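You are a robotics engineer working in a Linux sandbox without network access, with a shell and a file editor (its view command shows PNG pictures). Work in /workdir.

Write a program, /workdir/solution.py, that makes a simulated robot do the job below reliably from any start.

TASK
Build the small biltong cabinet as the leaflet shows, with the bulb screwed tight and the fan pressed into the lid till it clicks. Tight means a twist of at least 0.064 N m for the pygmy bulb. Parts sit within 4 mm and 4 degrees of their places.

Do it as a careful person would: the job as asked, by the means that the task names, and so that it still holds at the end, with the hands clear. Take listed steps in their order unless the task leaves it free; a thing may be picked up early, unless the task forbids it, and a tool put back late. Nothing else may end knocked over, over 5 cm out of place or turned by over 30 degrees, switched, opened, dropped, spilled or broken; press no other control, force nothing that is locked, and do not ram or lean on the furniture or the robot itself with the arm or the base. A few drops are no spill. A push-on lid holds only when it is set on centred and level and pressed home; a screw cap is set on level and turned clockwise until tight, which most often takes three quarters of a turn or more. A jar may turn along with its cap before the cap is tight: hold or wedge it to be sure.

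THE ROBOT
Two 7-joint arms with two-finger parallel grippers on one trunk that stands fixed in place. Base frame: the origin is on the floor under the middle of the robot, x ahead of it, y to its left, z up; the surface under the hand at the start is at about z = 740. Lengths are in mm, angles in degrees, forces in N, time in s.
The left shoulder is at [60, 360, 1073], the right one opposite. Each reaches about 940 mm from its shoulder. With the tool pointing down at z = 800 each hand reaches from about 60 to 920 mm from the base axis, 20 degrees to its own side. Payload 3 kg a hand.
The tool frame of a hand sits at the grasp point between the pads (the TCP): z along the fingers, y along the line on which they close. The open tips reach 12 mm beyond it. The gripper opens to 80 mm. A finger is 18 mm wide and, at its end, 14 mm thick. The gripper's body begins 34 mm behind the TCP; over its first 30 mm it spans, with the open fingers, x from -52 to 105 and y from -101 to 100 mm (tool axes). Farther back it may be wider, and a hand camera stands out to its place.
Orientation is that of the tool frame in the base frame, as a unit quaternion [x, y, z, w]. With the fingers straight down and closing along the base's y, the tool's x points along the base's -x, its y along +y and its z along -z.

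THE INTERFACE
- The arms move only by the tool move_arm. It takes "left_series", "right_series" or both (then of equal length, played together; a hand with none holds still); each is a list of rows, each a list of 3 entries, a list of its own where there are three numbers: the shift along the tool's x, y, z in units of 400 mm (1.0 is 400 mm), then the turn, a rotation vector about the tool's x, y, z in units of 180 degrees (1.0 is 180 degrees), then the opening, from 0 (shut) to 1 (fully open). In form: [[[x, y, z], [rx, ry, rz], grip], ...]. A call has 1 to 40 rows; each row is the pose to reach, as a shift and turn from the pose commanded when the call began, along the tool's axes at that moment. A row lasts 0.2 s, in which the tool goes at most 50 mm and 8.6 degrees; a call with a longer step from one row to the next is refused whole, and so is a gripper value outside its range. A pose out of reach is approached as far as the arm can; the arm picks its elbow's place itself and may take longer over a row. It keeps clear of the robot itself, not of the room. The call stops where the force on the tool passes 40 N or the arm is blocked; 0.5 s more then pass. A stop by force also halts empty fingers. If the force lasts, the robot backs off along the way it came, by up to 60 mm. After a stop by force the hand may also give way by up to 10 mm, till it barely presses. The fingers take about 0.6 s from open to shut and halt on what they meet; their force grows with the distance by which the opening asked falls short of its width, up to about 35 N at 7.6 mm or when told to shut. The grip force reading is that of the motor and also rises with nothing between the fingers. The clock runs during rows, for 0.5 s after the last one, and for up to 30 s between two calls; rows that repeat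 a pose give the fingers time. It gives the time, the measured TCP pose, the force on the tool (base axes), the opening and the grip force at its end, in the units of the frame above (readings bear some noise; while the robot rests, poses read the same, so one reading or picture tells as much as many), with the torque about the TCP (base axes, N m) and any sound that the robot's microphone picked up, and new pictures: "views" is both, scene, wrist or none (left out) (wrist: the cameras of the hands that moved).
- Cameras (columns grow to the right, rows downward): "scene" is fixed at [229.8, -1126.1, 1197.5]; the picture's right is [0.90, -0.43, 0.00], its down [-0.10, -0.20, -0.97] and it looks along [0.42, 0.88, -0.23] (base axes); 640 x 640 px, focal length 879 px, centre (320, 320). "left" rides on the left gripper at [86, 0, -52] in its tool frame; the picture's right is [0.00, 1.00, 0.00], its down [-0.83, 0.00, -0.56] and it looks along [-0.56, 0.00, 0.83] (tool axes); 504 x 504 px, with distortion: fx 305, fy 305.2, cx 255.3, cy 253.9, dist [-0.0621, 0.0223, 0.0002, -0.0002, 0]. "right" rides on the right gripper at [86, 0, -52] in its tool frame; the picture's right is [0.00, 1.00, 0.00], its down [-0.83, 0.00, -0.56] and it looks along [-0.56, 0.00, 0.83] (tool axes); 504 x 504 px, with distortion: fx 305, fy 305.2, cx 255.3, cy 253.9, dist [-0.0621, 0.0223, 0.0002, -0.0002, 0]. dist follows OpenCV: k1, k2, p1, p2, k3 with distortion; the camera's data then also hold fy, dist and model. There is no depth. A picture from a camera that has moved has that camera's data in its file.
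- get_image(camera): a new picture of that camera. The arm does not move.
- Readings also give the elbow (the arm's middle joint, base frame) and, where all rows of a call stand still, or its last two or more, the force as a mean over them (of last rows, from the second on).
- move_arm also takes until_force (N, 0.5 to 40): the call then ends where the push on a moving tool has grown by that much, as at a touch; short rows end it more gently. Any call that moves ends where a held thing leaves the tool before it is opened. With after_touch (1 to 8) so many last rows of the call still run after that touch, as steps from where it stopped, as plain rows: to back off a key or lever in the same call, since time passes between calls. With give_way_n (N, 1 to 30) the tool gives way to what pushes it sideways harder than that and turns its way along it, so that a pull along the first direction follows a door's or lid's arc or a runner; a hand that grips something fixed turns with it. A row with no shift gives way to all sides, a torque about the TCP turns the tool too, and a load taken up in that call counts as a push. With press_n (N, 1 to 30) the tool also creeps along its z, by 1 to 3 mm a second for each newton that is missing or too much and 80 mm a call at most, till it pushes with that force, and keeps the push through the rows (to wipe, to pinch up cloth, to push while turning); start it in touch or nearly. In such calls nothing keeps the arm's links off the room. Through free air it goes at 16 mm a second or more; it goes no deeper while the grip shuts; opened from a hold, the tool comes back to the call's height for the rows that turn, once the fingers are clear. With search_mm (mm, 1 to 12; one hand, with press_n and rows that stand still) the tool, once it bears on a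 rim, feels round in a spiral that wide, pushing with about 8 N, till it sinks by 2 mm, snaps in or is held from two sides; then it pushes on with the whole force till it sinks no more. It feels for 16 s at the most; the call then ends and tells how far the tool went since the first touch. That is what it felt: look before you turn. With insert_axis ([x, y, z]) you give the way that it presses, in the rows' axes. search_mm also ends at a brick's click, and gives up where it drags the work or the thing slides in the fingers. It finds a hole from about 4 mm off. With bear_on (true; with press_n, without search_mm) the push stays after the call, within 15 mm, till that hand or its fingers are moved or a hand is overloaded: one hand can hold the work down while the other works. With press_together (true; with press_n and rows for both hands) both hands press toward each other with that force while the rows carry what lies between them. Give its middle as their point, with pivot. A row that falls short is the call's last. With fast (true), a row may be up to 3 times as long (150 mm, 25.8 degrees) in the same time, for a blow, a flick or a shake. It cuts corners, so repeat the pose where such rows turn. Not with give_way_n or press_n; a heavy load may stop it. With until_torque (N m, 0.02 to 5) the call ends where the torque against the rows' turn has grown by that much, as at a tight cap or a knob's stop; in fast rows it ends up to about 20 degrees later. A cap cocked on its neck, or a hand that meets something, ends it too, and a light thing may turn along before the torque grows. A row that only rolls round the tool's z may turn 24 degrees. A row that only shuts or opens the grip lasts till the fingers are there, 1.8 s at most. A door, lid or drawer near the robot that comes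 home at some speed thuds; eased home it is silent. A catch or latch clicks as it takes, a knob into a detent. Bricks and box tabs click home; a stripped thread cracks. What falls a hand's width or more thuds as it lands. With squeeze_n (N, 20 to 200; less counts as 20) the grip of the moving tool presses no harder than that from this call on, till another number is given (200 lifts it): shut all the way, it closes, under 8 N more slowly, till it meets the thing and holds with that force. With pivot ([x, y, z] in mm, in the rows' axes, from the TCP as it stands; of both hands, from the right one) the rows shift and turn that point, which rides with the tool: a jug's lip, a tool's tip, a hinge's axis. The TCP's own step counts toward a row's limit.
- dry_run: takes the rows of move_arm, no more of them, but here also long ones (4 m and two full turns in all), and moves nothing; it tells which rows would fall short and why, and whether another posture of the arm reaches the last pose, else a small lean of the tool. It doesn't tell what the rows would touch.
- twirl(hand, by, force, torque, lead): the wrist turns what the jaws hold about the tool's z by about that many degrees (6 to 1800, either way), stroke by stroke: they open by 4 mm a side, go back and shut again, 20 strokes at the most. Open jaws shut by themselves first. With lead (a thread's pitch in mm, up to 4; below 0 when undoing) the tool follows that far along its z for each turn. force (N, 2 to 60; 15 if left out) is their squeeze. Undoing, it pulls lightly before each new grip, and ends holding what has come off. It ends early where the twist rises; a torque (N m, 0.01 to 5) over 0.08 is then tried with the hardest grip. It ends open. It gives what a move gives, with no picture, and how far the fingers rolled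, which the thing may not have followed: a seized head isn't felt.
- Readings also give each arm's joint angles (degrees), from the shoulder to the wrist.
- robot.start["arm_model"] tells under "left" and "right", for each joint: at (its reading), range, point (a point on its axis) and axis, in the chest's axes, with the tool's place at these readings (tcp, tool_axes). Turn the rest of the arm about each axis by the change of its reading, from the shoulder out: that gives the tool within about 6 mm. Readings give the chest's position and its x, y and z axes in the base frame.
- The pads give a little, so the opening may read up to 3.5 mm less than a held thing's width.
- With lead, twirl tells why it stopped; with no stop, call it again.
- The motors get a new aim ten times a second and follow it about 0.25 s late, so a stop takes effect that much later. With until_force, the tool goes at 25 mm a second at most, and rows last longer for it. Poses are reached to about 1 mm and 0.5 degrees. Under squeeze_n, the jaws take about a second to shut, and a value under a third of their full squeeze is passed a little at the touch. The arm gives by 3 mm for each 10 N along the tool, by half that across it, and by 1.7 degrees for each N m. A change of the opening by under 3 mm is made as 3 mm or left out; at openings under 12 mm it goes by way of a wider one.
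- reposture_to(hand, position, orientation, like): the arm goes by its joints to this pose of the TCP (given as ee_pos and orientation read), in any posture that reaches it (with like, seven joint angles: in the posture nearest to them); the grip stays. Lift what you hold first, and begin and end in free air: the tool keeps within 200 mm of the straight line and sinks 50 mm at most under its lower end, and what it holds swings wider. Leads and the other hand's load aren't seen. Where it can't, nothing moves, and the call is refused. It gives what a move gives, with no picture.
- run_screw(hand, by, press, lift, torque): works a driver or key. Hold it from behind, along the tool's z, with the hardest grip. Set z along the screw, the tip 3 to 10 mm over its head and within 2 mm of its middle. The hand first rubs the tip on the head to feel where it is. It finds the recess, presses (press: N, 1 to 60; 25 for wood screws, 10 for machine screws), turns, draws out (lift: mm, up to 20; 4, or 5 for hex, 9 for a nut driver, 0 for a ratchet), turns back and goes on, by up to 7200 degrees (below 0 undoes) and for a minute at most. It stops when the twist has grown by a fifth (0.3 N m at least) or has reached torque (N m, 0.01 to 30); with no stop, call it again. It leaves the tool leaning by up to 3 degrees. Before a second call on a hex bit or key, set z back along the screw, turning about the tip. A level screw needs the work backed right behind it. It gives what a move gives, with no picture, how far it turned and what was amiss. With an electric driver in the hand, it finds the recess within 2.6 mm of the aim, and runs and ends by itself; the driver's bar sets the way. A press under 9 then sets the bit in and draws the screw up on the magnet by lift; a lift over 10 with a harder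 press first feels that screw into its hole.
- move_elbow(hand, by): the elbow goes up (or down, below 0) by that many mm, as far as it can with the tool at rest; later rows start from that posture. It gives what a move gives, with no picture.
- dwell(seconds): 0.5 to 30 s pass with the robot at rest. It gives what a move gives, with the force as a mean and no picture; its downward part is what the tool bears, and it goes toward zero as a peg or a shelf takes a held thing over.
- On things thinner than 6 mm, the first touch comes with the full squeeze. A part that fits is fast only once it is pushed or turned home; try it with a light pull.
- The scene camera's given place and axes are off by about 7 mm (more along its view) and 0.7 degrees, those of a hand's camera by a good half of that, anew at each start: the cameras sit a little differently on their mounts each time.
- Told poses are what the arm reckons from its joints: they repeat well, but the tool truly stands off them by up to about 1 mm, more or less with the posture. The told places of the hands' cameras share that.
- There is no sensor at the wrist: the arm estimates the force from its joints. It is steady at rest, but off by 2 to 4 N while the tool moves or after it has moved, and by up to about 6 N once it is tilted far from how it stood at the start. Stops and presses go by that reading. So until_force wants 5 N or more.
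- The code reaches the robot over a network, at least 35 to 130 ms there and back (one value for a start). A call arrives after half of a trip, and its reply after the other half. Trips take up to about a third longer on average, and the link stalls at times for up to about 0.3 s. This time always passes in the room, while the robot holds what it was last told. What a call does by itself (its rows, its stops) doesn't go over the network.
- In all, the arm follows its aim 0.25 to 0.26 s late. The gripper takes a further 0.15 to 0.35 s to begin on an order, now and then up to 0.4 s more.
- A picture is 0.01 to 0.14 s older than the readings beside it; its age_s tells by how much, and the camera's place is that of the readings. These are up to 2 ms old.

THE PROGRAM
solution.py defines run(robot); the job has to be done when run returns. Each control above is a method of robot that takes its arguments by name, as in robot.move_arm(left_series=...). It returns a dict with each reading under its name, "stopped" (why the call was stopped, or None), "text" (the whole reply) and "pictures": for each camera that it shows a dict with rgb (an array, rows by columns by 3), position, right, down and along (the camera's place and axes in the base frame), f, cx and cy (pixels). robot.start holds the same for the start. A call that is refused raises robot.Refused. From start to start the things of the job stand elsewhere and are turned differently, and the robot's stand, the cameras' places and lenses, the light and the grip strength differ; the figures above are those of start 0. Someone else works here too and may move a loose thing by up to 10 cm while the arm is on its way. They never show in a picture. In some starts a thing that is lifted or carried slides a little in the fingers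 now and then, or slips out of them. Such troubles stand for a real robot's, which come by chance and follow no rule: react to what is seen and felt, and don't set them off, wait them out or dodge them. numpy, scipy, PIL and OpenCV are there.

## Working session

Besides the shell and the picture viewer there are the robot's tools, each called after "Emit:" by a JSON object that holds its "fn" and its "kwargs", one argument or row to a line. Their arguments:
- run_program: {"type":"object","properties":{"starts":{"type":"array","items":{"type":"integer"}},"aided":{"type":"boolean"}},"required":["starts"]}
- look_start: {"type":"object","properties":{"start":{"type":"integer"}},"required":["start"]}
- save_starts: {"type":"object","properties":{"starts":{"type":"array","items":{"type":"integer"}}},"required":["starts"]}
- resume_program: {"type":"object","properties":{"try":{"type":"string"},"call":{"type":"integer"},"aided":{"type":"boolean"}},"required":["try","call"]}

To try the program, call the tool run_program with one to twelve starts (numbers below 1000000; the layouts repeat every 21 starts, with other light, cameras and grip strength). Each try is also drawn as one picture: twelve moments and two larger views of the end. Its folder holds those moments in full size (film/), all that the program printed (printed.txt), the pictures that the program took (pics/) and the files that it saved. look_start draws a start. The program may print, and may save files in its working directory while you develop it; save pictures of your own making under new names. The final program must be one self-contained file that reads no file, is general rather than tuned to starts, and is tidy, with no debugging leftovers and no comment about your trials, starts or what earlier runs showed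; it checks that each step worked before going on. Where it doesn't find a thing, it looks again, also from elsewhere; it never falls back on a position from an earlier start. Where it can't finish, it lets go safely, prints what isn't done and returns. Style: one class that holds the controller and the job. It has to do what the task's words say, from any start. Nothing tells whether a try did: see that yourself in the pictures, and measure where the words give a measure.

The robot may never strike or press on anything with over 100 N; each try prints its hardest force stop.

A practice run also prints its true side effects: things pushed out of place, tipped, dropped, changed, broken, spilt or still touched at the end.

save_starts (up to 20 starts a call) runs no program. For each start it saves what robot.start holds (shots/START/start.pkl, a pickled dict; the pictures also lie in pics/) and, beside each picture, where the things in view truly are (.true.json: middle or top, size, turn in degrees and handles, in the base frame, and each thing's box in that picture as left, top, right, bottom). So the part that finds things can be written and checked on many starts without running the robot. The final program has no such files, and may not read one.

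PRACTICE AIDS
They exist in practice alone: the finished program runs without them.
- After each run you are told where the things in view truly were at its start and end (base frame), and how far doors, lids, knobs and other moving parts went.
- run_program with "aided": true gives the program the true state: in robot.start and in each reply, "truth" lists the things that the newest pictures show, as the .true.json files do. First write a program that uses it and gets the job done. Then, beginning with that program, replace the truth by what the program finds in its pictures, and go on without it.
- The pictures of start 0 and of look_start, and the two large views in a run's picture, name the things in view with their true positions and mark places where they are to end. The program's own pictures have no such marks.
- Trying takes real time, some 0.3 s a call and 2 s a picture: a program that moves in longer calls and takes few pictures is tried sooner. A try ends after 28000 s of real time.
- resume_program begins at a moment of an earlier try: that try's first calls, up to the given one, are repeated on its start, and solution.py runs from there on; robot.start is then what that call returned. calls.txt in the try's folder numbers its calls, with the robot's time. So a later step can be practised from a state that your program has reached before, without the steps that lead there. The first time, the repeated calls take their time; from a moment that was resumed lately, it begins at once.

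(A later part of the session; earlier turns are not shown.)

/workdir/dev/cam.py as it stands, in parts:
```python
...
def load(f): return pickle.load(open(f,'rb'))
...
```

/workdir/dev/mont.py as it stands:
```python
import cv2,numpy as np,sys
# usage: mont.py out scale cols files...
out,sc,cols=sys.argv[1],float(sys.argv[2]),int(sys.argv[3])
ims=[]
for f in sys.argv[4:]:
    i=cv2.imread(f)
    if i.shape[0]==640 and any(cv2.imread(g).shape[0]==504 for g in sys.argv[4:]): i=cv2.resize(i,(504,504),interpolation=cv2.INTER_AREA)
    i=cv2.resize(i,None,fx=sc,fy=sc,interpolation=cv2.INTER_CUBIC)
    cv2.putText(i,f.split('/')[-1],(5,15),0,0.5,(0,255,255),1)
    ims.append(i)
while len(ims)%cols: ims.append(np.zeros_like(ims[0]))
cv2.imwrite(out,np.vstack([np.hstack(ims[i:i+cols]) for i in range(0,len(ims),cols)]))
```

View /tmp/m.png

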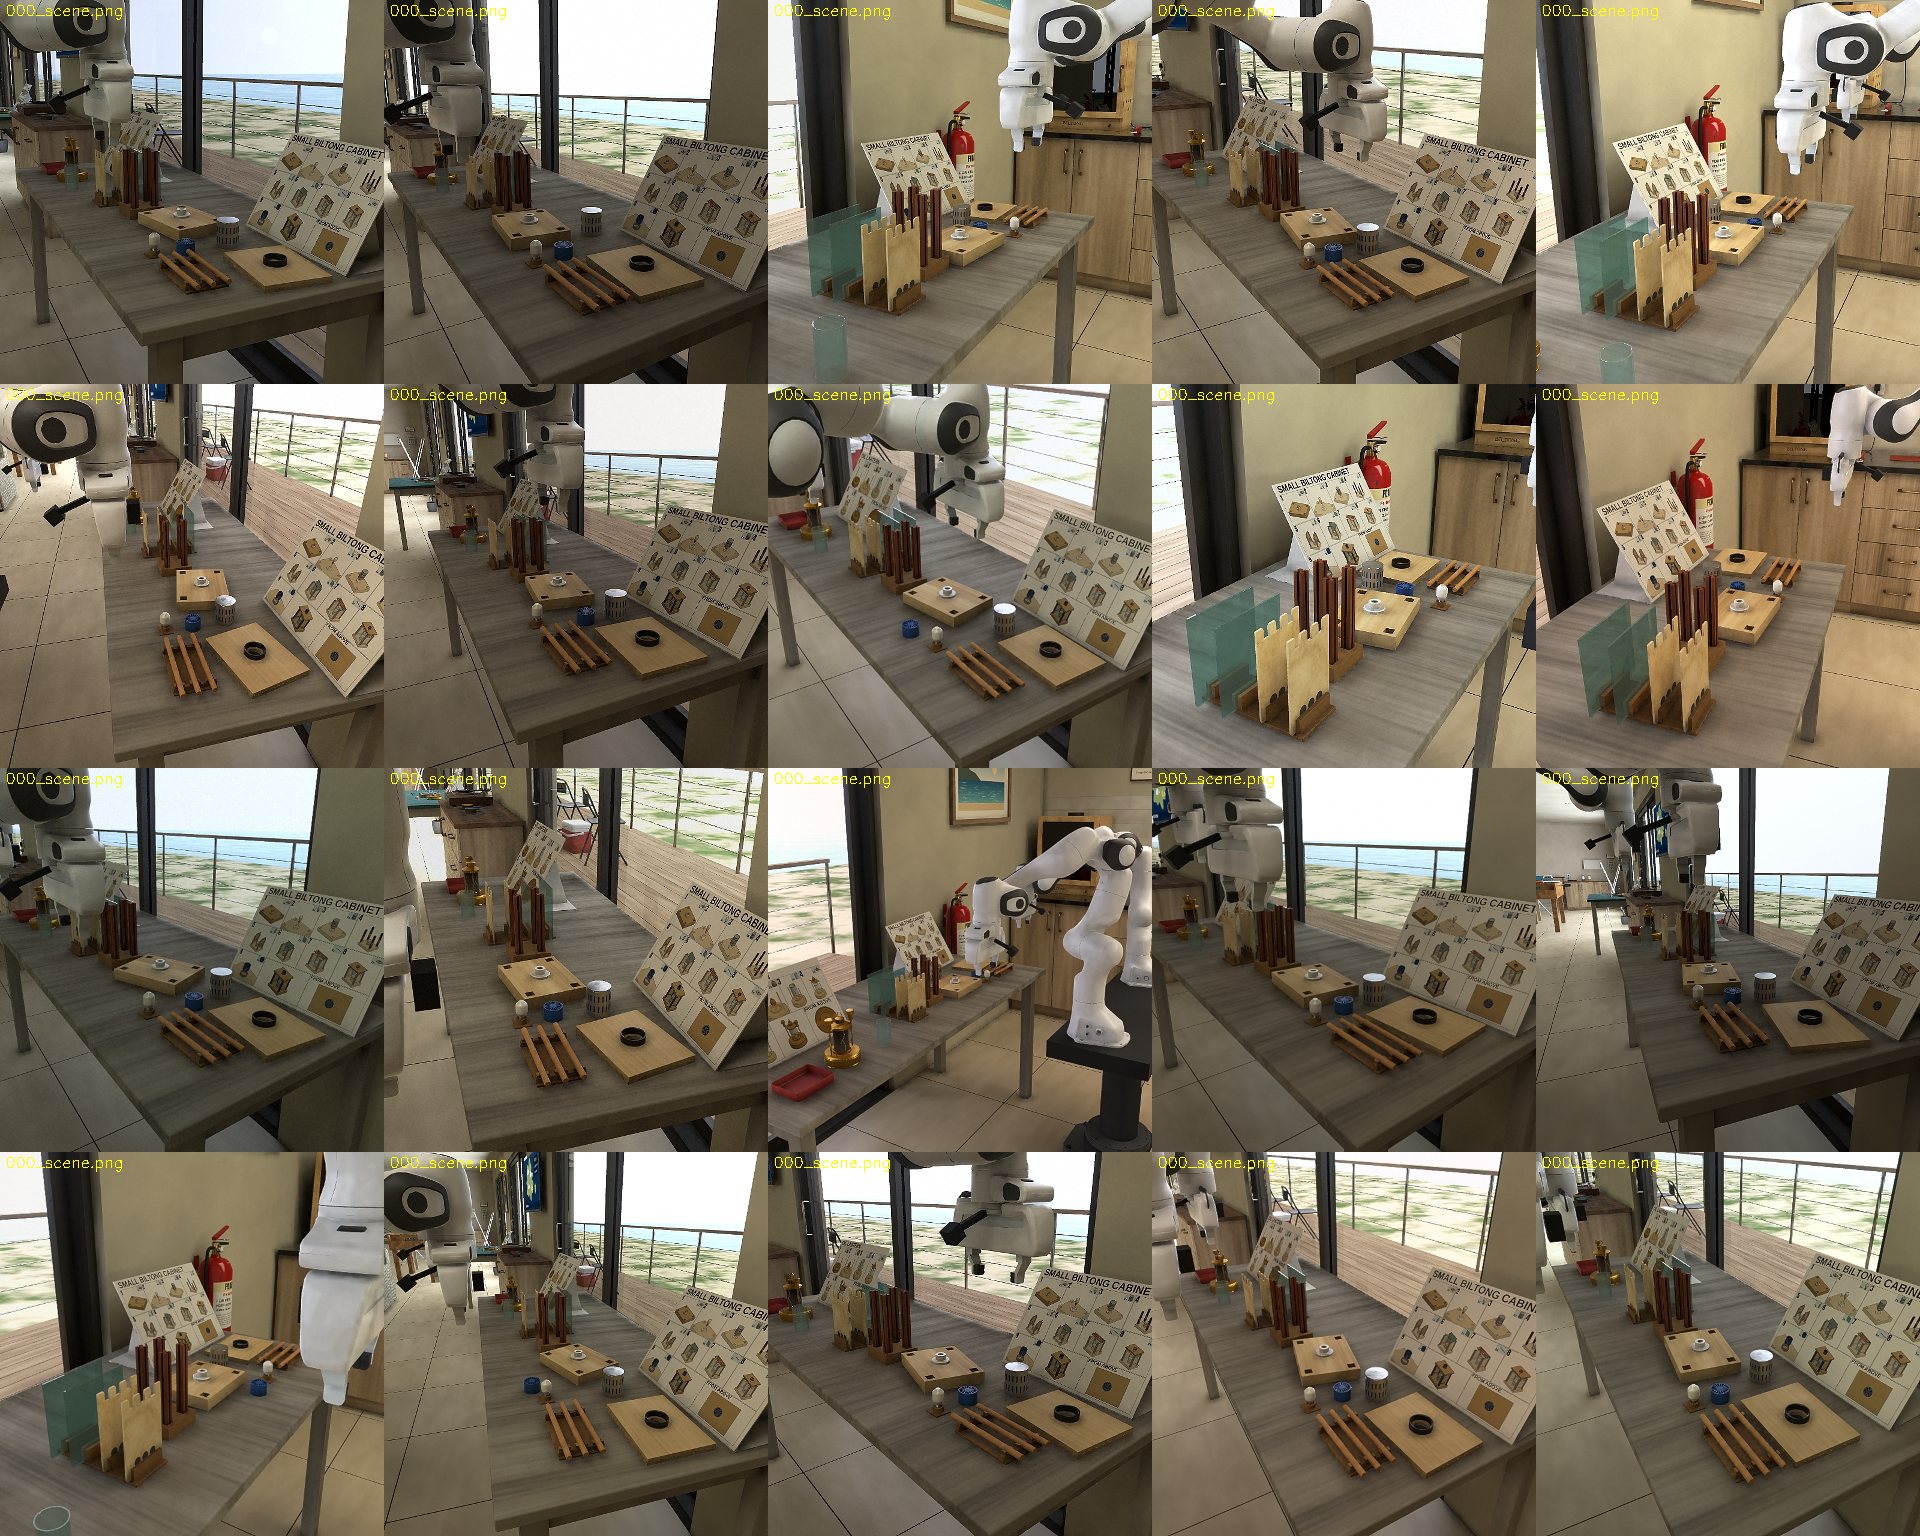

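```bash
cd /workdir; cat dev/e11.py; cat runs/01[456]_start0/printed.txt | cut -c1-260 | head -120; python3 - <<'E'
import pickle
p=pickle.load(open('/workdir/runs/020_start0/x_f5.pkl','rb'))
print({k:(v if k not in('rgb','truth','reply') else '..') for k,v in p.items()})
print({k:v for k,v in p['reply'].items() if k not in ('truth','text')})
print(p['truth'][:2])
E
```

```text
def run(robot):
    x = X(robot); h='left'; x.grip[h]=0.3
    b=np.array([610.04,169.8,774.3,-5.42])
    for n,(px,w,off,C,yaw,near,pitch) in enumerate(((870,80,45,(60,0),-90,(1,1),7),),2):
        Rp=down(90); Rg=ry(-pitch)@Rp
        P=np.array([px,555-off,893.5])
        if pitch:
            to(x,h,[650,350,1040],down(0),grip=0.4); to(x,h,[750,450,1040],Rg); to(x,h,[830,P[1],980],Rg,say=True); x.snap(h,f'rack{n}')
            to(x,h,P+[-2,0,40],Rg,say=True)
        else:
            to(x,h,[700,450,1050],Rp,grip=0.4); to(x,h,P+[0,0,90],Rp);x.snap(h,f'rack{n}'); to(x,h,P+[0,0,45],Rp,step=25)
        to(x,h,P,Rg,step=15,say=True); x.snap(h,f'pre{n}'); to(x,h,None,grip=0,hold=2,say=True); x.snap(h,f'shut{n}'); truth(x,'panel')
        mv(x,h,[[0,0,z] for z in (4,8,14,20,30,40)]); x.F(h); x.snap(h,f'lift{n}'); truth(x,'panel')
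        if pitch: to(x,h,[750,P[1],1000],Rp,say=True); to(x,h,[700,P[1],1110],Rp)
        else: mv(x,h,[[-z/5,0,z] for z in (30,70,110,150,176)])
        v=vis.view(x.snap(h,f'held{n}'),h); q=vis.fitpanel(v,w,off); print('inhand',q.x,np.median(abs(q.r)),q.r[-18:])
        R=down(b[3]+yaw); T=place(np.array([*C,0.]),b)+R[:,0]*off
        to(x,h,[650,350,1110],down(0)); to(x,h,[T[0],T[1],1110],R,say=True); to(x,h,[T[0],T[1],1100],R)
        r=mv(x,h,[[0,0,z] for z in (6,10,7,4,2,0)],views='wrist')
        for t in range(4):
            v=vis.view(keep(r,h,f'h{n}_{t}'),h); p,Rq=vis.heldpose(v,q.x,np.array([-off,0,-22.5]))
            S=place(np.array([near[0]*60,near[1]*85,170.5]),b)
            Tp=vis.fittop(v,[*S,b[3]],[(p+Rq[:,2]*84,Rq,np.array([w+1,3,85.]))])
            g=p+Rq[:,2]*168+Rq[:,0]*w-(Tp.x[:3]-5*v.tR[:,0]); print('gap',g,Tp.x-[*S,b[3]],(np.degrees(np.arctan2(Rq[1,0],Rq[0,0]))-b[3]+45)%90-45)
            d=-g; d[2]=0
            r=mv(x,h,[d+[0,0,z] for z in (6,10,6,2,-2,-g[2]+1,-g[2]-1,-g[2]-3,-g[2]-3.5)])
            z=r[h+'_ee_pos'][2]; print('   depth',v.tp[2]-z-g[2],r[h+'_ft_force'])
            if v.tp[2]-z-g[2]>2: break
            r=mv(x,h,[[0,0,z] for z in (8,16,20,16,13,10)],views='wrist')
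        else: return
        r=mv(x,h,[[0,0,-z] for z in np.arange(4,158,4)],until_force=8); print('   down',r[h+'_ee_pos'],r[h+'_ft_force'],r['stopped'])
        r=mv(x,h,[[0,0,-z] for z in np.arange(2,20,2)],until_force=8); print('   seat',r[h+'_ee_pos'],r[h+'_ft_force'],r['stopped'])
        to(x,h,None,grip=0.3,hold=2); mv(x,h,[[0,0,z] for z in (10,25,50,80,100)]); truth(x,'post','panel')
    x.look(h,[610,170,945],230,down(0,-20),'tops0')
    to(x,h,[450,550,1050],down(0))
WANT [0, 0]
   gap [-2.21  0.6   6.02] yaw -0.46 tilt [0.23 0.08] inhand [ 2.02 -0.12  0.17 -0.03  0.36 -0.01] post [-0.4  -0.17 -0.   -0.37]
   gap [ 2.14 -0.34  3.89] yaw -0.48 tilt [-0.25  0.15] inhand [ 1.3  -0.04  0.19 -0.09 -0.1  -0.  ] post [-0.17 -0.07 -0.   -0.04]
   depth 2.6 [-2.5, -2.7, 1.0] [0.28, -0.21, 0.0]
WANT [0, 0.8]
   gap [ 2.18 -0.47  6.48] yaw -0.47 tilt [-0.29  0.11] inhand [ 1.25 -0.04  0.18 -0.07 -0.15 -0.  ] post [-0.18 -0.16 -0.   -0.15]
   gap [-1.67  1.29  3.63] yaw -0.46 tilt [0.21 0.09] inhand [ 1.99 -0.14  0.19 -0.04  0.36 -0.01] post [-0.11  0.    0.   -0.09]
   depth 3.0 [-3.0, -3.3, 2.7] [0.37, -0.45, 0.1]
WANT [0, 1.3]
   gap [-2.52  0.58  6.61] yaw -0.47 tilt [0.31 0.08] inhand [ 2.17 -0.13  0.17 -0.03  0.46 -0.01] post [-0.02  0.85 -0.   -0.28]
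   gap [2.46 0.96 3.59] yaw -0.47 tilt [-0.24  0.13] inhand [ 1.28 -0.04  0.19 -0.09 -0.1  -0.  ] post [-0.41  0.75  0.   -0.09]
   depth 3.4 [0.7, -2.4, 0.9] [0.12, 0.11, 0.19]
WANT [0, 1.8]
   gap [2.38 1.86 5.71] yaw -0.48 tilt [-0.18  0.15] inhand [ 1.34 -0.06  0.2  -0.09 -0.05 -0.  ] post [-0.16 -0.08 -0.    0.  ]
   gap [-1.8   1.5   4.23] yaw -0.47 tilt [0.22 0.09] inhand [ 2.   -0.13  0.18 -0.04  0.37 -0.01] post [-0.04 -0.18 -0.    0.12]
   depth 2.8 [-0.2, -3.3, 0.6] [0.27, -0.01, 0.02]
WANT [0, -0.8]
   gap [-2.26  0.65  6.35] yaw -0.47 tilt [0.24 0.09] inhand [ 2.06 -0.11  0.17 -0.03  0.39 -0.01] post [-0.09  0.82 -0.   -0.2 ]
   gap [ 2.45 -0.51  3.39] yaw -0.46 tilt [-0.22  0.16] inhand [ 1.29 -0.04  0.19 -0.09 -0.09 -0.  ] post [-0.16  0.94  0.   -0.04]
   depth 2.5 [-2.5, -2.8, -0.2] [0.32, -0.26, 0.05]
WANT [0, -1.3]
   gap [ 2.36 -0.51  5.9 ] yaw -0.47 tilt [-0.27  0.14] inhand [ 1.26 -0.03  0.18 -0.08 -0.12 -0.  ] post [ 0.1   0.88 -0.   -0.15]
   gap [-2.03 -1.59  4.63] yaw -0.47 tilt [0.25 0.11] inhand [ 2.   -0.12  0.2  -0.06  0.4  -0.01] post [-0.08  1.29 -0.   -0.04]
   depth -0.1 [-1.4, -2.3, 7.0] [0.14, -0.27, 0.03]
WANT [0, -1.8]
   gap [-2.26 -0.05  6.07] yaw -0.47 tilt [0.3 0.1] inhand [ 1.95 -0.1   0.19 -0.06  0.44 -0.01] post [-0.23 -0.28 -0.   -0.12]
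   gap [ 1.83 -2.3   3.26] yaw -0.47 tilt [-0.15  0.16] inhand [ 1.28 -0.02  0.18 -0.09 -0.01 -0.  ] post [-0.1   0.07 -0.   -0.03]
   depth 0.2 [0.3, -1.9, 7.9] [0.23, 0.1, 0.0]
WANT [1.5, 0]
   gap [ 1.61 -2.38  5.93] yaw -0.46 tilt [-0.12  0.11] inhand [ 1.39 -0.03  0.15 -0.05  0.03 -0.  ] post [-0.26  0.11 -0.   -0.14]
   gap [1.5  0.3  3.93] yaw -0.47 tilt [-0.11  0.12] inhand [ 1.38 -0.03  0.15 -0.05  0.03 -0.  ] post [-0.36  0.07 -0.   -0.18]
   depth 2.2 [-1.6, -1.8, 0.8] [0.24, -0.28, -0.01]
WANT [2.2, 0]
   gap [1.35 0.49 6.59] yaw -0.47 tilt [-0.09  0.14] inhand [ 1.36 -0.04  0.19 -0.09  0.04 -0.  ] post [-0.16  0.   -0.   -0.42]
   gap [2.38 0.08 4.11] yaw -0.47 tilt [-0.11  0.13] inhand [ 1.37 -0.03  0.17 -0.07  0.04 -0.  ] post [-0.04 -0.22 -0.   -0.04]
   depth 2.9 [-0.3, -2.2, 0.4] [0.24, -0.12, 0.06]
WANT [-1.5, 0]
   gap [2.34 0.08 6.1 ] yaw -0.47 tilt [-0.11  0.14] inhand [ 1.36 -0.02  0.17 -0.08  0.03 -0.  ] post [-0.1  -0.04 -0.   -0.07]
   gap [-1.87 -0.6   3.43] yaw -0.47 tilt [0.02 0.09] inhand [ 1.6  -0.05  0.16 -0.05  0.18 -0.  ] post [-0.36 -0.1  -0.   -0.11]
   depth 2.5 [-1.6, -2.3, 2.5] [0.28, -0.2, 0.16]
WANT [-2.2, 0]
   gap [-2.45 -0.54  6.6 ] yaw -0.46 tilt [0.12 0.1 ] inhand [ 1.73 -0.07  0.16 -0.05  0.28 -0.01] post [-0.26 -0.   -0.   -0.01]
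   gap [-1.88  0.59  3.8 ] yaw -0.46 tilt [0.11 0.09] inhand [ 1.73 -0.07  0.16 -0.04  0.28 -0.01] post [-0.38 -0.16 -0.   -0.28]
   depth 2.4 [0.7, -2.2, 1.7] [0.25, 0.01, 0.07]
WANT [0, 0]
   gap [-2.57  0.58  6.67] yaw -0.46 tilt [0.39 0.08] inhand [ 2.12 -0.14  0.17 -0.03  0.54 -0.01] post [-0.91  0.06 -0.   -0.29]
   gap [ 1.79 -0.29  3.82] yaw -0.46 tilt [-0.12  0.16] inhand [ 1.35 -0.03  0.19 -0.1   0.05 -0.  ] post [-0.86  0.06 -0.    0.11]
   depth 3.4 [0.0, -1.8, 0.5] [0.21, 0.04, 0.05]
   down [588.9, 85.8, 930.8] [-0.6, -2.9, 3.3] None
   seat [589.0, 86.0, 920.2] [-0.3, -1.9, 1.9] stopped in row 9 (left hand): the force on the tool changed by as much as was asked; the commanded pose now lies on the row's line, as far along as the tool got
   T grooved post [543.0, 91.0, 847.0] -95.0 0 [750.0, 945.0]
   T grooved post [663.0, 79.0, 847.0] -95.0 0 [750.0, 945.0]
   T grooved post [559.0, 260.0, 847.0] -95.0 0 [750.0, 945.0]
   T grooved post [678.0, 249.0, 847.0] -95.0 0 [750.0, 945.0]
   T notched end panel [604.0, 85.0, 859.0] 174.0 0 [775.0, 943.0]
   T notched end panel [750.0, 555.0, 832.0] -90.0 0 [748.0, 916.0]
   T grooved post [543.0, 91.0, 847.0] -95.0 0 [750.0, 945.0]
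   T grooved post [663.0, 79.0, 847.0] -95.0 0 [750.0, 945.0]
   T grooved post [559.0, 260.0, 847.0] -95.0 0 [750.0, 945.0]
   T grooved post [678.0, 249.0, 847.0] -95.0 0 [750.0, 945.0]
   T notched end panel [604.0, 85.0, 859.0] 174.0 0 [775.0, 943.0]
   T notched end panel [750.0, 555.0, 832.0] -90.0 0 [748.0, 916.0]
left t 598.7 at [749.5 539.1 892.8] err [-0.5 -0.4 -0.7] [-0.  -0.  -0.4] F [0.5, -3.0, 1.6] T [0.19, 0.19, 0.02] w 32.0 0.1 q [-14.6, 40.0, 0.1, 86.4, -0.1, 53.5, 75.1]  
left t 600.4 at [749.5 539.1 892.7] err [ 0.   0.  -0.1] [0. 0. 0.] F [0.6, -2.9, 1.5] T [0.18, 0.2, 0.01] w 4.0 35.4 q [-14.6, 40.0, 0.1, 86.5, -0.1, 53.5, 75.1]  
   T clear wide panel [810.0, 555.0, 832.0] -90.0 0 [748.0, 916.0]
   T notched end panel [604.0, 85.0, 859.0] 174.0 0 [775.0, 943.0]
   T clear wide panel [870.0, 555.0, 832.0] -90.0 0 [748.0, 916.0]
   T notched end panel [750.0, 555.0, 832.0] -90.0 0 [748.0, 916.0]
   F [0.0, -3.0, 1.3] [0.32, 0.01, 0.07] [749.6, 538.8, 933.4] 4.0
   T clear wide panel [810.0, 555.0, 832.0] -90.0 0 [748.0, 916.0]
   T notched end panel [604.0, 85.0, 859.0] 174.0 0 [775.0, 943.0]
   T clear wide panel [870.0, 555.0, 832.0] -90.0 0 [748.0, 916.0]
   T notched end panel [750.0, 554.0, 865.0] -90.0 0 [781.0, 949.0]
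inhand [-0.03  0.13 -0.18  0.05  0.81  0.01] 0.10087323667993667 [ 0.02  0.12  0.2  -1.03 -0.45 -0.39 -0.15  0.14  0.13 -0.04 -0.02  0.
  0.01  0.01  0.02  0.02  0.03  0.  ]
left t 609.6 at [ 602.8  256.7 1110. ] err [0.2 0.8 0. ] [ 0.01  0.11 -0.31] F [-2.0, -1.6, 0.1] T [-0.04, -0.22, -0.08] w 4.0 34.6 q [-5.2, -0.7, 15.9, 113.5, 0.2, 67.3, 5.0]  
gap [-2.04 -0.36 10.57] [-0.83 -0.3  -0.    0.09] 0.24296497554865937
   depth 3.791526227291797 [0.9, -3.3, 1.3]
   down [604.6, 256.5, 929.9] [0.5, -2.8, 1.4] None
   seat [604.5, 256.3, 927.8] [-0.8, -2.4, 2.1] stopped in row 5 (left hand): the force on the tool changed by as much as was asked; the commanded pose now lies on the row's line, as far along as the tool got
   T grooved post [543.0, 91.0, 847.0] -95.0 0 [750.0, 945.0]
   T grooved post [663.0, 79.0, 847.0] -95.0 0 [750.0, 945.0]
   T grooved post [559.0, 260.0, 847.0] -95.0 0 [750.0, 945.0]
   T grooved post [679.0, 249.0, 847.0] -95.0 0 [750.0, 945.0]
   T clear wide panel [810.0, 555.0, 832.0] -90.0 0 [748.0, 916.0]
   T notched end panel [604.0, 85.0, 859.0] 174.0 0 [775.0, 943.0]
   T clear wide panel [870.0, 555.0, 832.0] -90.0 0 [748.0, 916.0]
   T notched end panel [620.0, 255.0, 859.0] 175.0 0 [775.0, 943.0]
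left t 635.0 at [810.9 509.8 893.2] err [ 0.9 -0.2 -0.3] [ 0.   -0.32 -0.16] F [-1.1, -2.2, 1.6] T [0.14, -0.18, 0.01] w 32.0 0.1 q [-10.4, 51.5, -1.4, 66.3, 1.3, 62.0, 77.9]  
left t 636.7 at [810.3 510.2 892.4] err [-0.6  0.4 -0.8] [0.   0.32 0.16] F [-1.3, -2.8, 0.5] T [0.25, -0.11, 0.01] w 4.0 34.8 q [-10.4, 51.6, -1.5, 66.1, 1.3, 62.3, 78.1]  
   T clear wide panel [811.0, 555.0, 832.0] -90.0 0 [748.0, 916.0]
   T notched end panel [604.0, 85.0, 859.0] 174.0 0 [775.0, 943.0]
   T clear wide panel [870.0, 555.0, 832.0] -90.0 0 [748.0, 916.0]
   T notched end panel [620.0, 255.0, 859.0] 175.0 0 [775.0, 943.0]
   F [0.7, -1.3, 0.7] [0.03, 0.06, 0.11] [810.7, 509.4, 933.0] 4.0
   T clear wide panel [811.0, 554.0, 873.0] -90.0 0 [788.0, 957.0]
   T notched end panel [604.0, 85.0, 859.0] 174.0 0 [775.0, 943.0]
   T clear wide panel [870.0, 555.0, 832.0] -90.0 0 [748.0, 916.0]
   T notched end panel [620.0, 255.0, 859.0] 175.0 0 [775.0, 943.0]
inhand [-0.22  0.08 -0.01 -0.04  0.02  0.01] 0.07147175535363798 [ 0.74  0.4   0.01 -0.07 -0.05 -0.02  0.03 -0.08  0.02 -0.02  0.01  0.03
  0.02  0.01  0.   -0.01 -0.02 -0.05]
left t 647.9 at [ 552.9  220.1 1110.1] err [-1.7 -0.2  0.1] [ 0.15 -0.17  0.15] F [0.6, -1.0, 0.1] T [0.17, 0.11, -0.02] w 4.0 35.0 q [-3.0, -8.1, 18.1, 121.6, 2.5, 66.0, -81.4]  
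gap [ 0.88 -0.17  9.62] [-0.42  0.19 -0.    0.13] -0.4744396299865059
   depth 3.5010437597430837 [-1.0, -2.8, 1.0]
   down [554.6, 220.9, 930.8] [-0.5, -2.0, 0.5] None
   seat [554.9, 220.3, 919.3] [-1.0, -2.2, 3.1] stopped in row 9 (left hand): the force on the tool changed by as much as was asked; the commanded pose now lies on the row's line, as far along as the tool got
   T grooved post [543.0, 91.0, 847.0] -95.0 0 [750.0, 945.0]
   T grooved post [663.0, 79.0, 847.0] -95.0 0 [750.0, 945.0]
   T grooved post [559.0, 260.0, 848.0] -95.0 0 [750.0, 945.0]
   T grooved post [679.0, 249.0, 847.0] -95.0 0 [750.0, 945.0]
   T clear wide panel [551.0, 176.0, 859.0] 84.0 0 [775.0, 943.0]
   T notched end panel [604.0, 85.0, 859.0] 174.0 0 [775.0, 943.0]
   T clear wide panel [870.0, 555.0, 832.0] -90.0 0 [748.0, 916.0]
   T notched end panel [620.0, 255.0, 859.0] 175.0 0 [775.0, 943.0]
left t 674.1 at [ 720.4  415.1 1036.4] err [-109.6  -94.9   56.4] [-1.62  0.06 27.78] F [-0.3, -1.8, -0.4] T [0.16, 0.03, 0.11] w 32.0 0.1 q [-62.8, 83.5, 104.9, 95.5, -87.0, 99.6, -208.6]  
left t 675.0 at [ 720.6  415.3 1036.1] err [-147.4  -94.7  102.6] [-1.62  0.06 27.78] F [-0.2, -1.4, -1.1] T [0.18, -0.03, 0.07] w 32.0 0.2 q [-62.7, 83.4, 104.9, 95.5, -87.0, 99.6, -208.6]  
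left t 675.9 at [ 720.9  415.2 1035.9] err [-149.1  -94.8  142.4] [-1.62  0.06 27.78] F [1.4, -2.1, 1.4] T [0.19, 0.18, 0.12] w 32.0 0.0 q [-62.1, 85.7, 106.5, 95.5, -89.2, 101.5, -208.5]  
left t 677.8 at [ 720.9  415.4 1035.8] err [ 0.   0.2 -0.1] [0. 0. 0.] F [1.1, -2.5, 1.6] T [0.24, 0.16, 0.11] w 0.0 27.0 q [-62.1, 85.6, 106.5, 95.5, -89.2, 101.5, -208.5]  
   T clear wide panel [551.0, 176.0, 859.0] 84.0 0 [775.0, 943.0]
   T notched end panel [604.0, 85.0, 859.0] 174.0 0 [775.0, 943.0]
{'position': array([ 537.5,  124.9, 1055. ]), 'right': array([-0.4959,  0.8683,  0.0048]), 'down': array([0.7194, 0.4078, 0.5624]), 'along': array([ 0.4864,  0.2824, -0.8268]), 'f': 305.0, 'cx': 255.3, 'cy': 253.9, 'fy': 305.2, 'dist': array([-0.0621,  0.0223,  0.0002, -0.0002,  0.    ]), 'model': 'radial', 'age_s': 0.024, 'rgb': '..', 'truth': '..', 'reply': '..'}
{'stopped': None, 'taken': ''}
[{'name': 'cabinet base', 'centre': [611.0, 170.0, 768.0], 'size': [212.0, 162.0, 57.0], 'yaw': -95.0, 'tilt': 0, 'foot_top_z': [740.0, 797.0]}, {'name': 'grooved post', 'centre': [543.0, 91.0, 847.0], 'size': [20.0, 20.0, 195.0], 'yaw': -94.0, 'tilt': 0, 'foot_top_z': [750.0, 945.0]}]
```

```bash
cd /workdir; ls runs/010_start0/x_*.png runs/009_start0/x_*.png runs/005_start0/x_*.png runs/004_start0/x_*.png | tr '\n' ' '; cd runs; python3 ../dev/mont.py /tmp/m.png 0.8 4 009_start0/x_sh{0,3,4,7}.png 010_start0/x_{rod0,fan0,lid1,po1,pa1,pa2}.png 020_start0/x_f5.png 019_start0/x_a1.png
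```

```text
runs/004_start0/x_b3.png runs/004_start0/x_bulb0.png runs/004_start0/x_bulb1.png runs/004_start0/x_bulb2.png runs/004_start0/x_bulb3.png runs/004_start0/x_bulb4.png runs/004_start0/x_bulb5.png runs/004_start0/x_bulb6.png runs/004_start0/x_bulb7.png runs/004_start0/x_cl0.png runs/004_start0/x_cl1.png runs/004_start0/x_cl10.png runs/004_start0/x_cl2.png runs/004_start0/x_cl3.png runs/004_start0/x_cl4.png runs/004_start0/x_cl5.png runs/004_start0/x_cl6.png runs/004_start0/x_cl7.png runs/004_start0/x_cl8.png runs/004_start0/x_cl9.png runs/004_start0/x_cr0.png runs/004_start0/x_cr1.png runs/004_start0/x_cr2.png runs/004_start0/x_cr3.png runs/004_start0/x_cr4.png runs/004_start0/x_cr5.png runs/004_start0/x_cr6.png runs/004_start0/x_cr7.png runs/004_start0/x_cr8.png runs/004_start0/x_s3.png runs/005_start0/x_b3.png runs/005_start0/x_bulb6.png runs/005_start0/x_bulb7.png runs/005_start0/x_cl0.png runs/005_start0/x_cl1.png runs/005_start0/x_cl10.png runs/005_start0/x_cl2.png runs/005_start0/x_cl3.png runs/005_start0/x_cl4.png runs/005_start0/x_cl5.png runs/005_start0/x_cl6.png runs/005_start0/x_cl7.png runs/005_start0/x_cl8.png runs/005_start0/x_cl9.png runs/005_start0/x_cr0.png runs/005_start0/x_cr1.png runs/005_start0/x_cr2.png runs/005_start0/x_cr3.png runs/005_start0/x_cr4.png runs/005_start0/x_cr5.png runs/005_start0/x_cr6.png runs/005_start0/x_cr7.png runs/005_start0/x_cr8.png runs/005_start0/x_s3.png runs/009_start0/x_fl0.png runs/009_start0/x_s4.png runs/009_start0/x_s7.png runs/009_start0/x_sh0.png runs/009_start0/x_sh1.png runs/009_start0/x_sh2.png runs/009_start0/x_sh3.png runs/009_start0/x_sh4.png runs/009_start0/x_sh5.png runs/009_start0/x_sh6.png runs/009_start0/x_sh7.png runs/010_start0/x_b.png runs/010_start0/x_fan0.png runs/010_start0/x_fan1.png runs/010_start0/x_lid0.png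 runs/010_start0/x_lid1.png runs/010_start0/x_pa0.png runs/010_start0/x_pa1.png runs/010_start0/x_pa2.png runs/010_start0/x_pa3.png runs/010_start0/x_po0.png runs/010_start0/x_po1.png runs/010_start0/x_po2.png runs/010_start0/x_rod0.png runs/010_start0/x_rod1.png 
```

View /tmp/m.png

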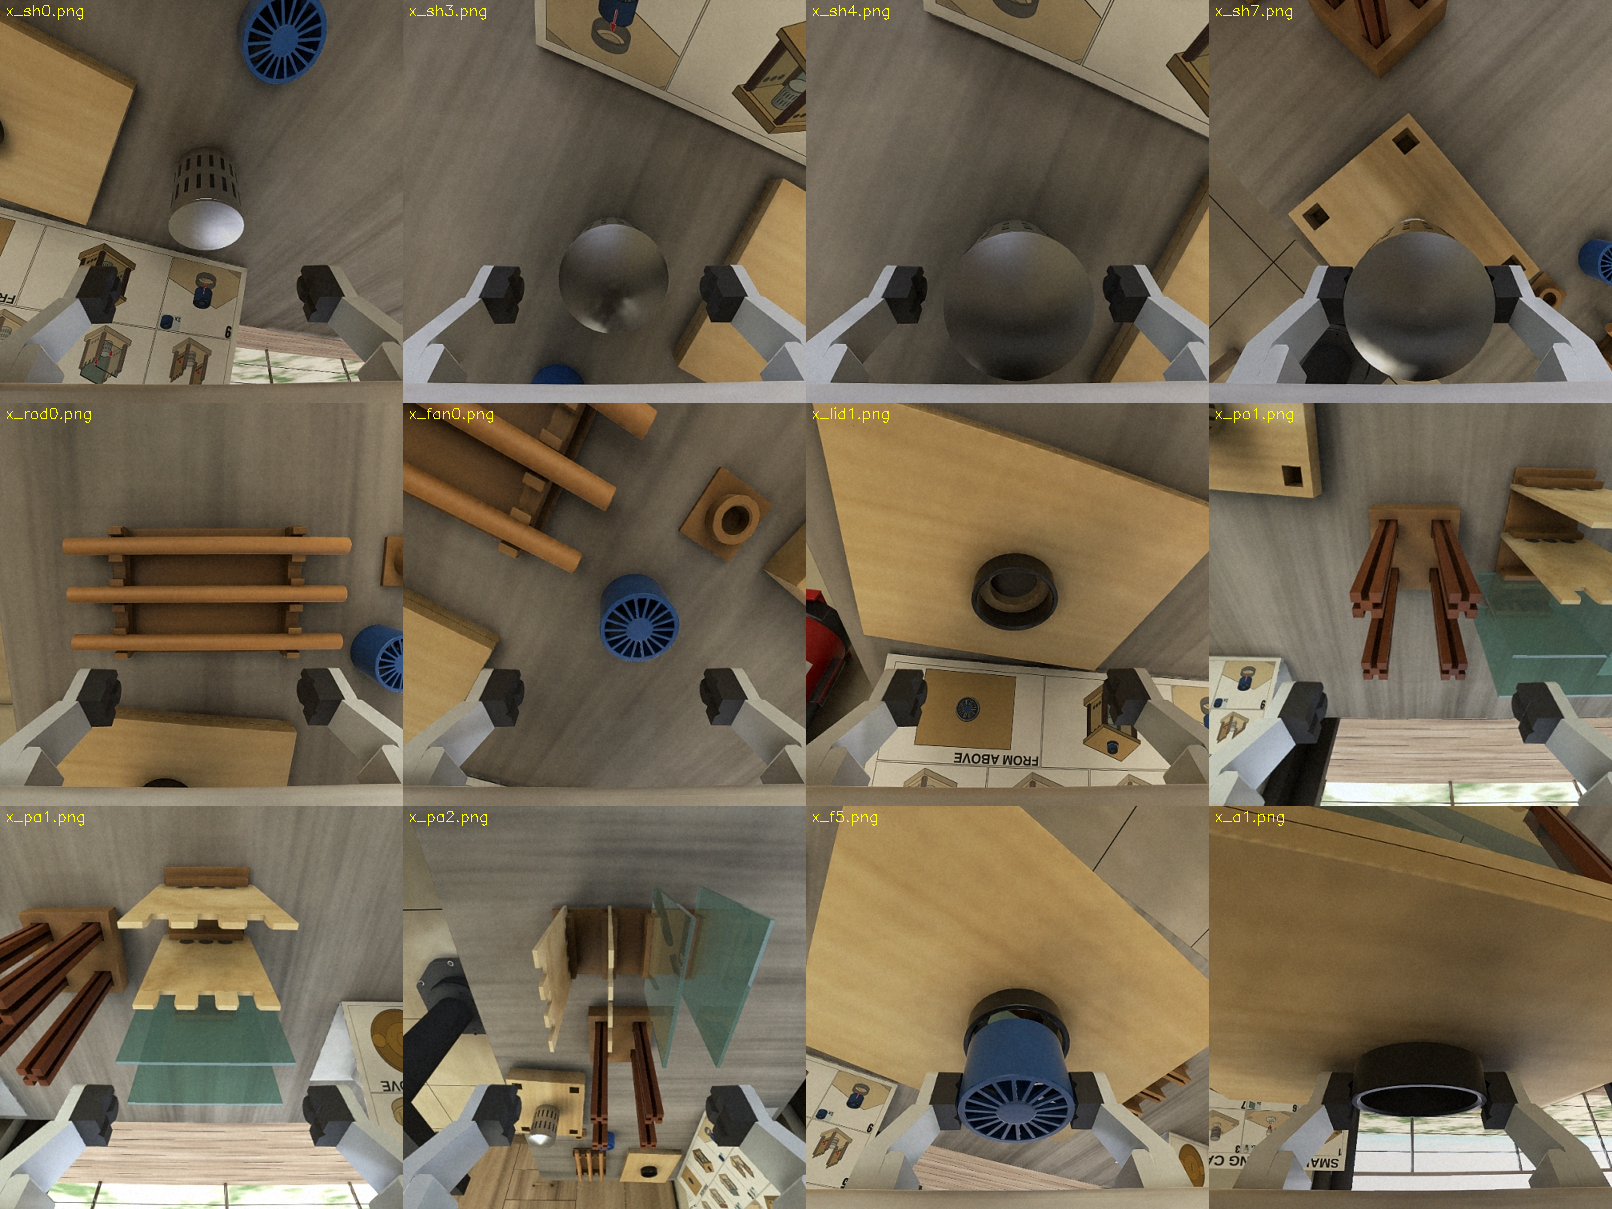

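```bash
cd /workdir; python3 dev/mont.py /tmp/m.png 0.75 5 $(for s in 0 1 2 3 4 5 6 7 8 9 10 12 13 14 16; do echo shots/$s/pics/000_right.png; done) $(for s in 2 7 13 14 18; do echo shots/$s/pics/000_left.png; done)
```

```text
(no output)
```

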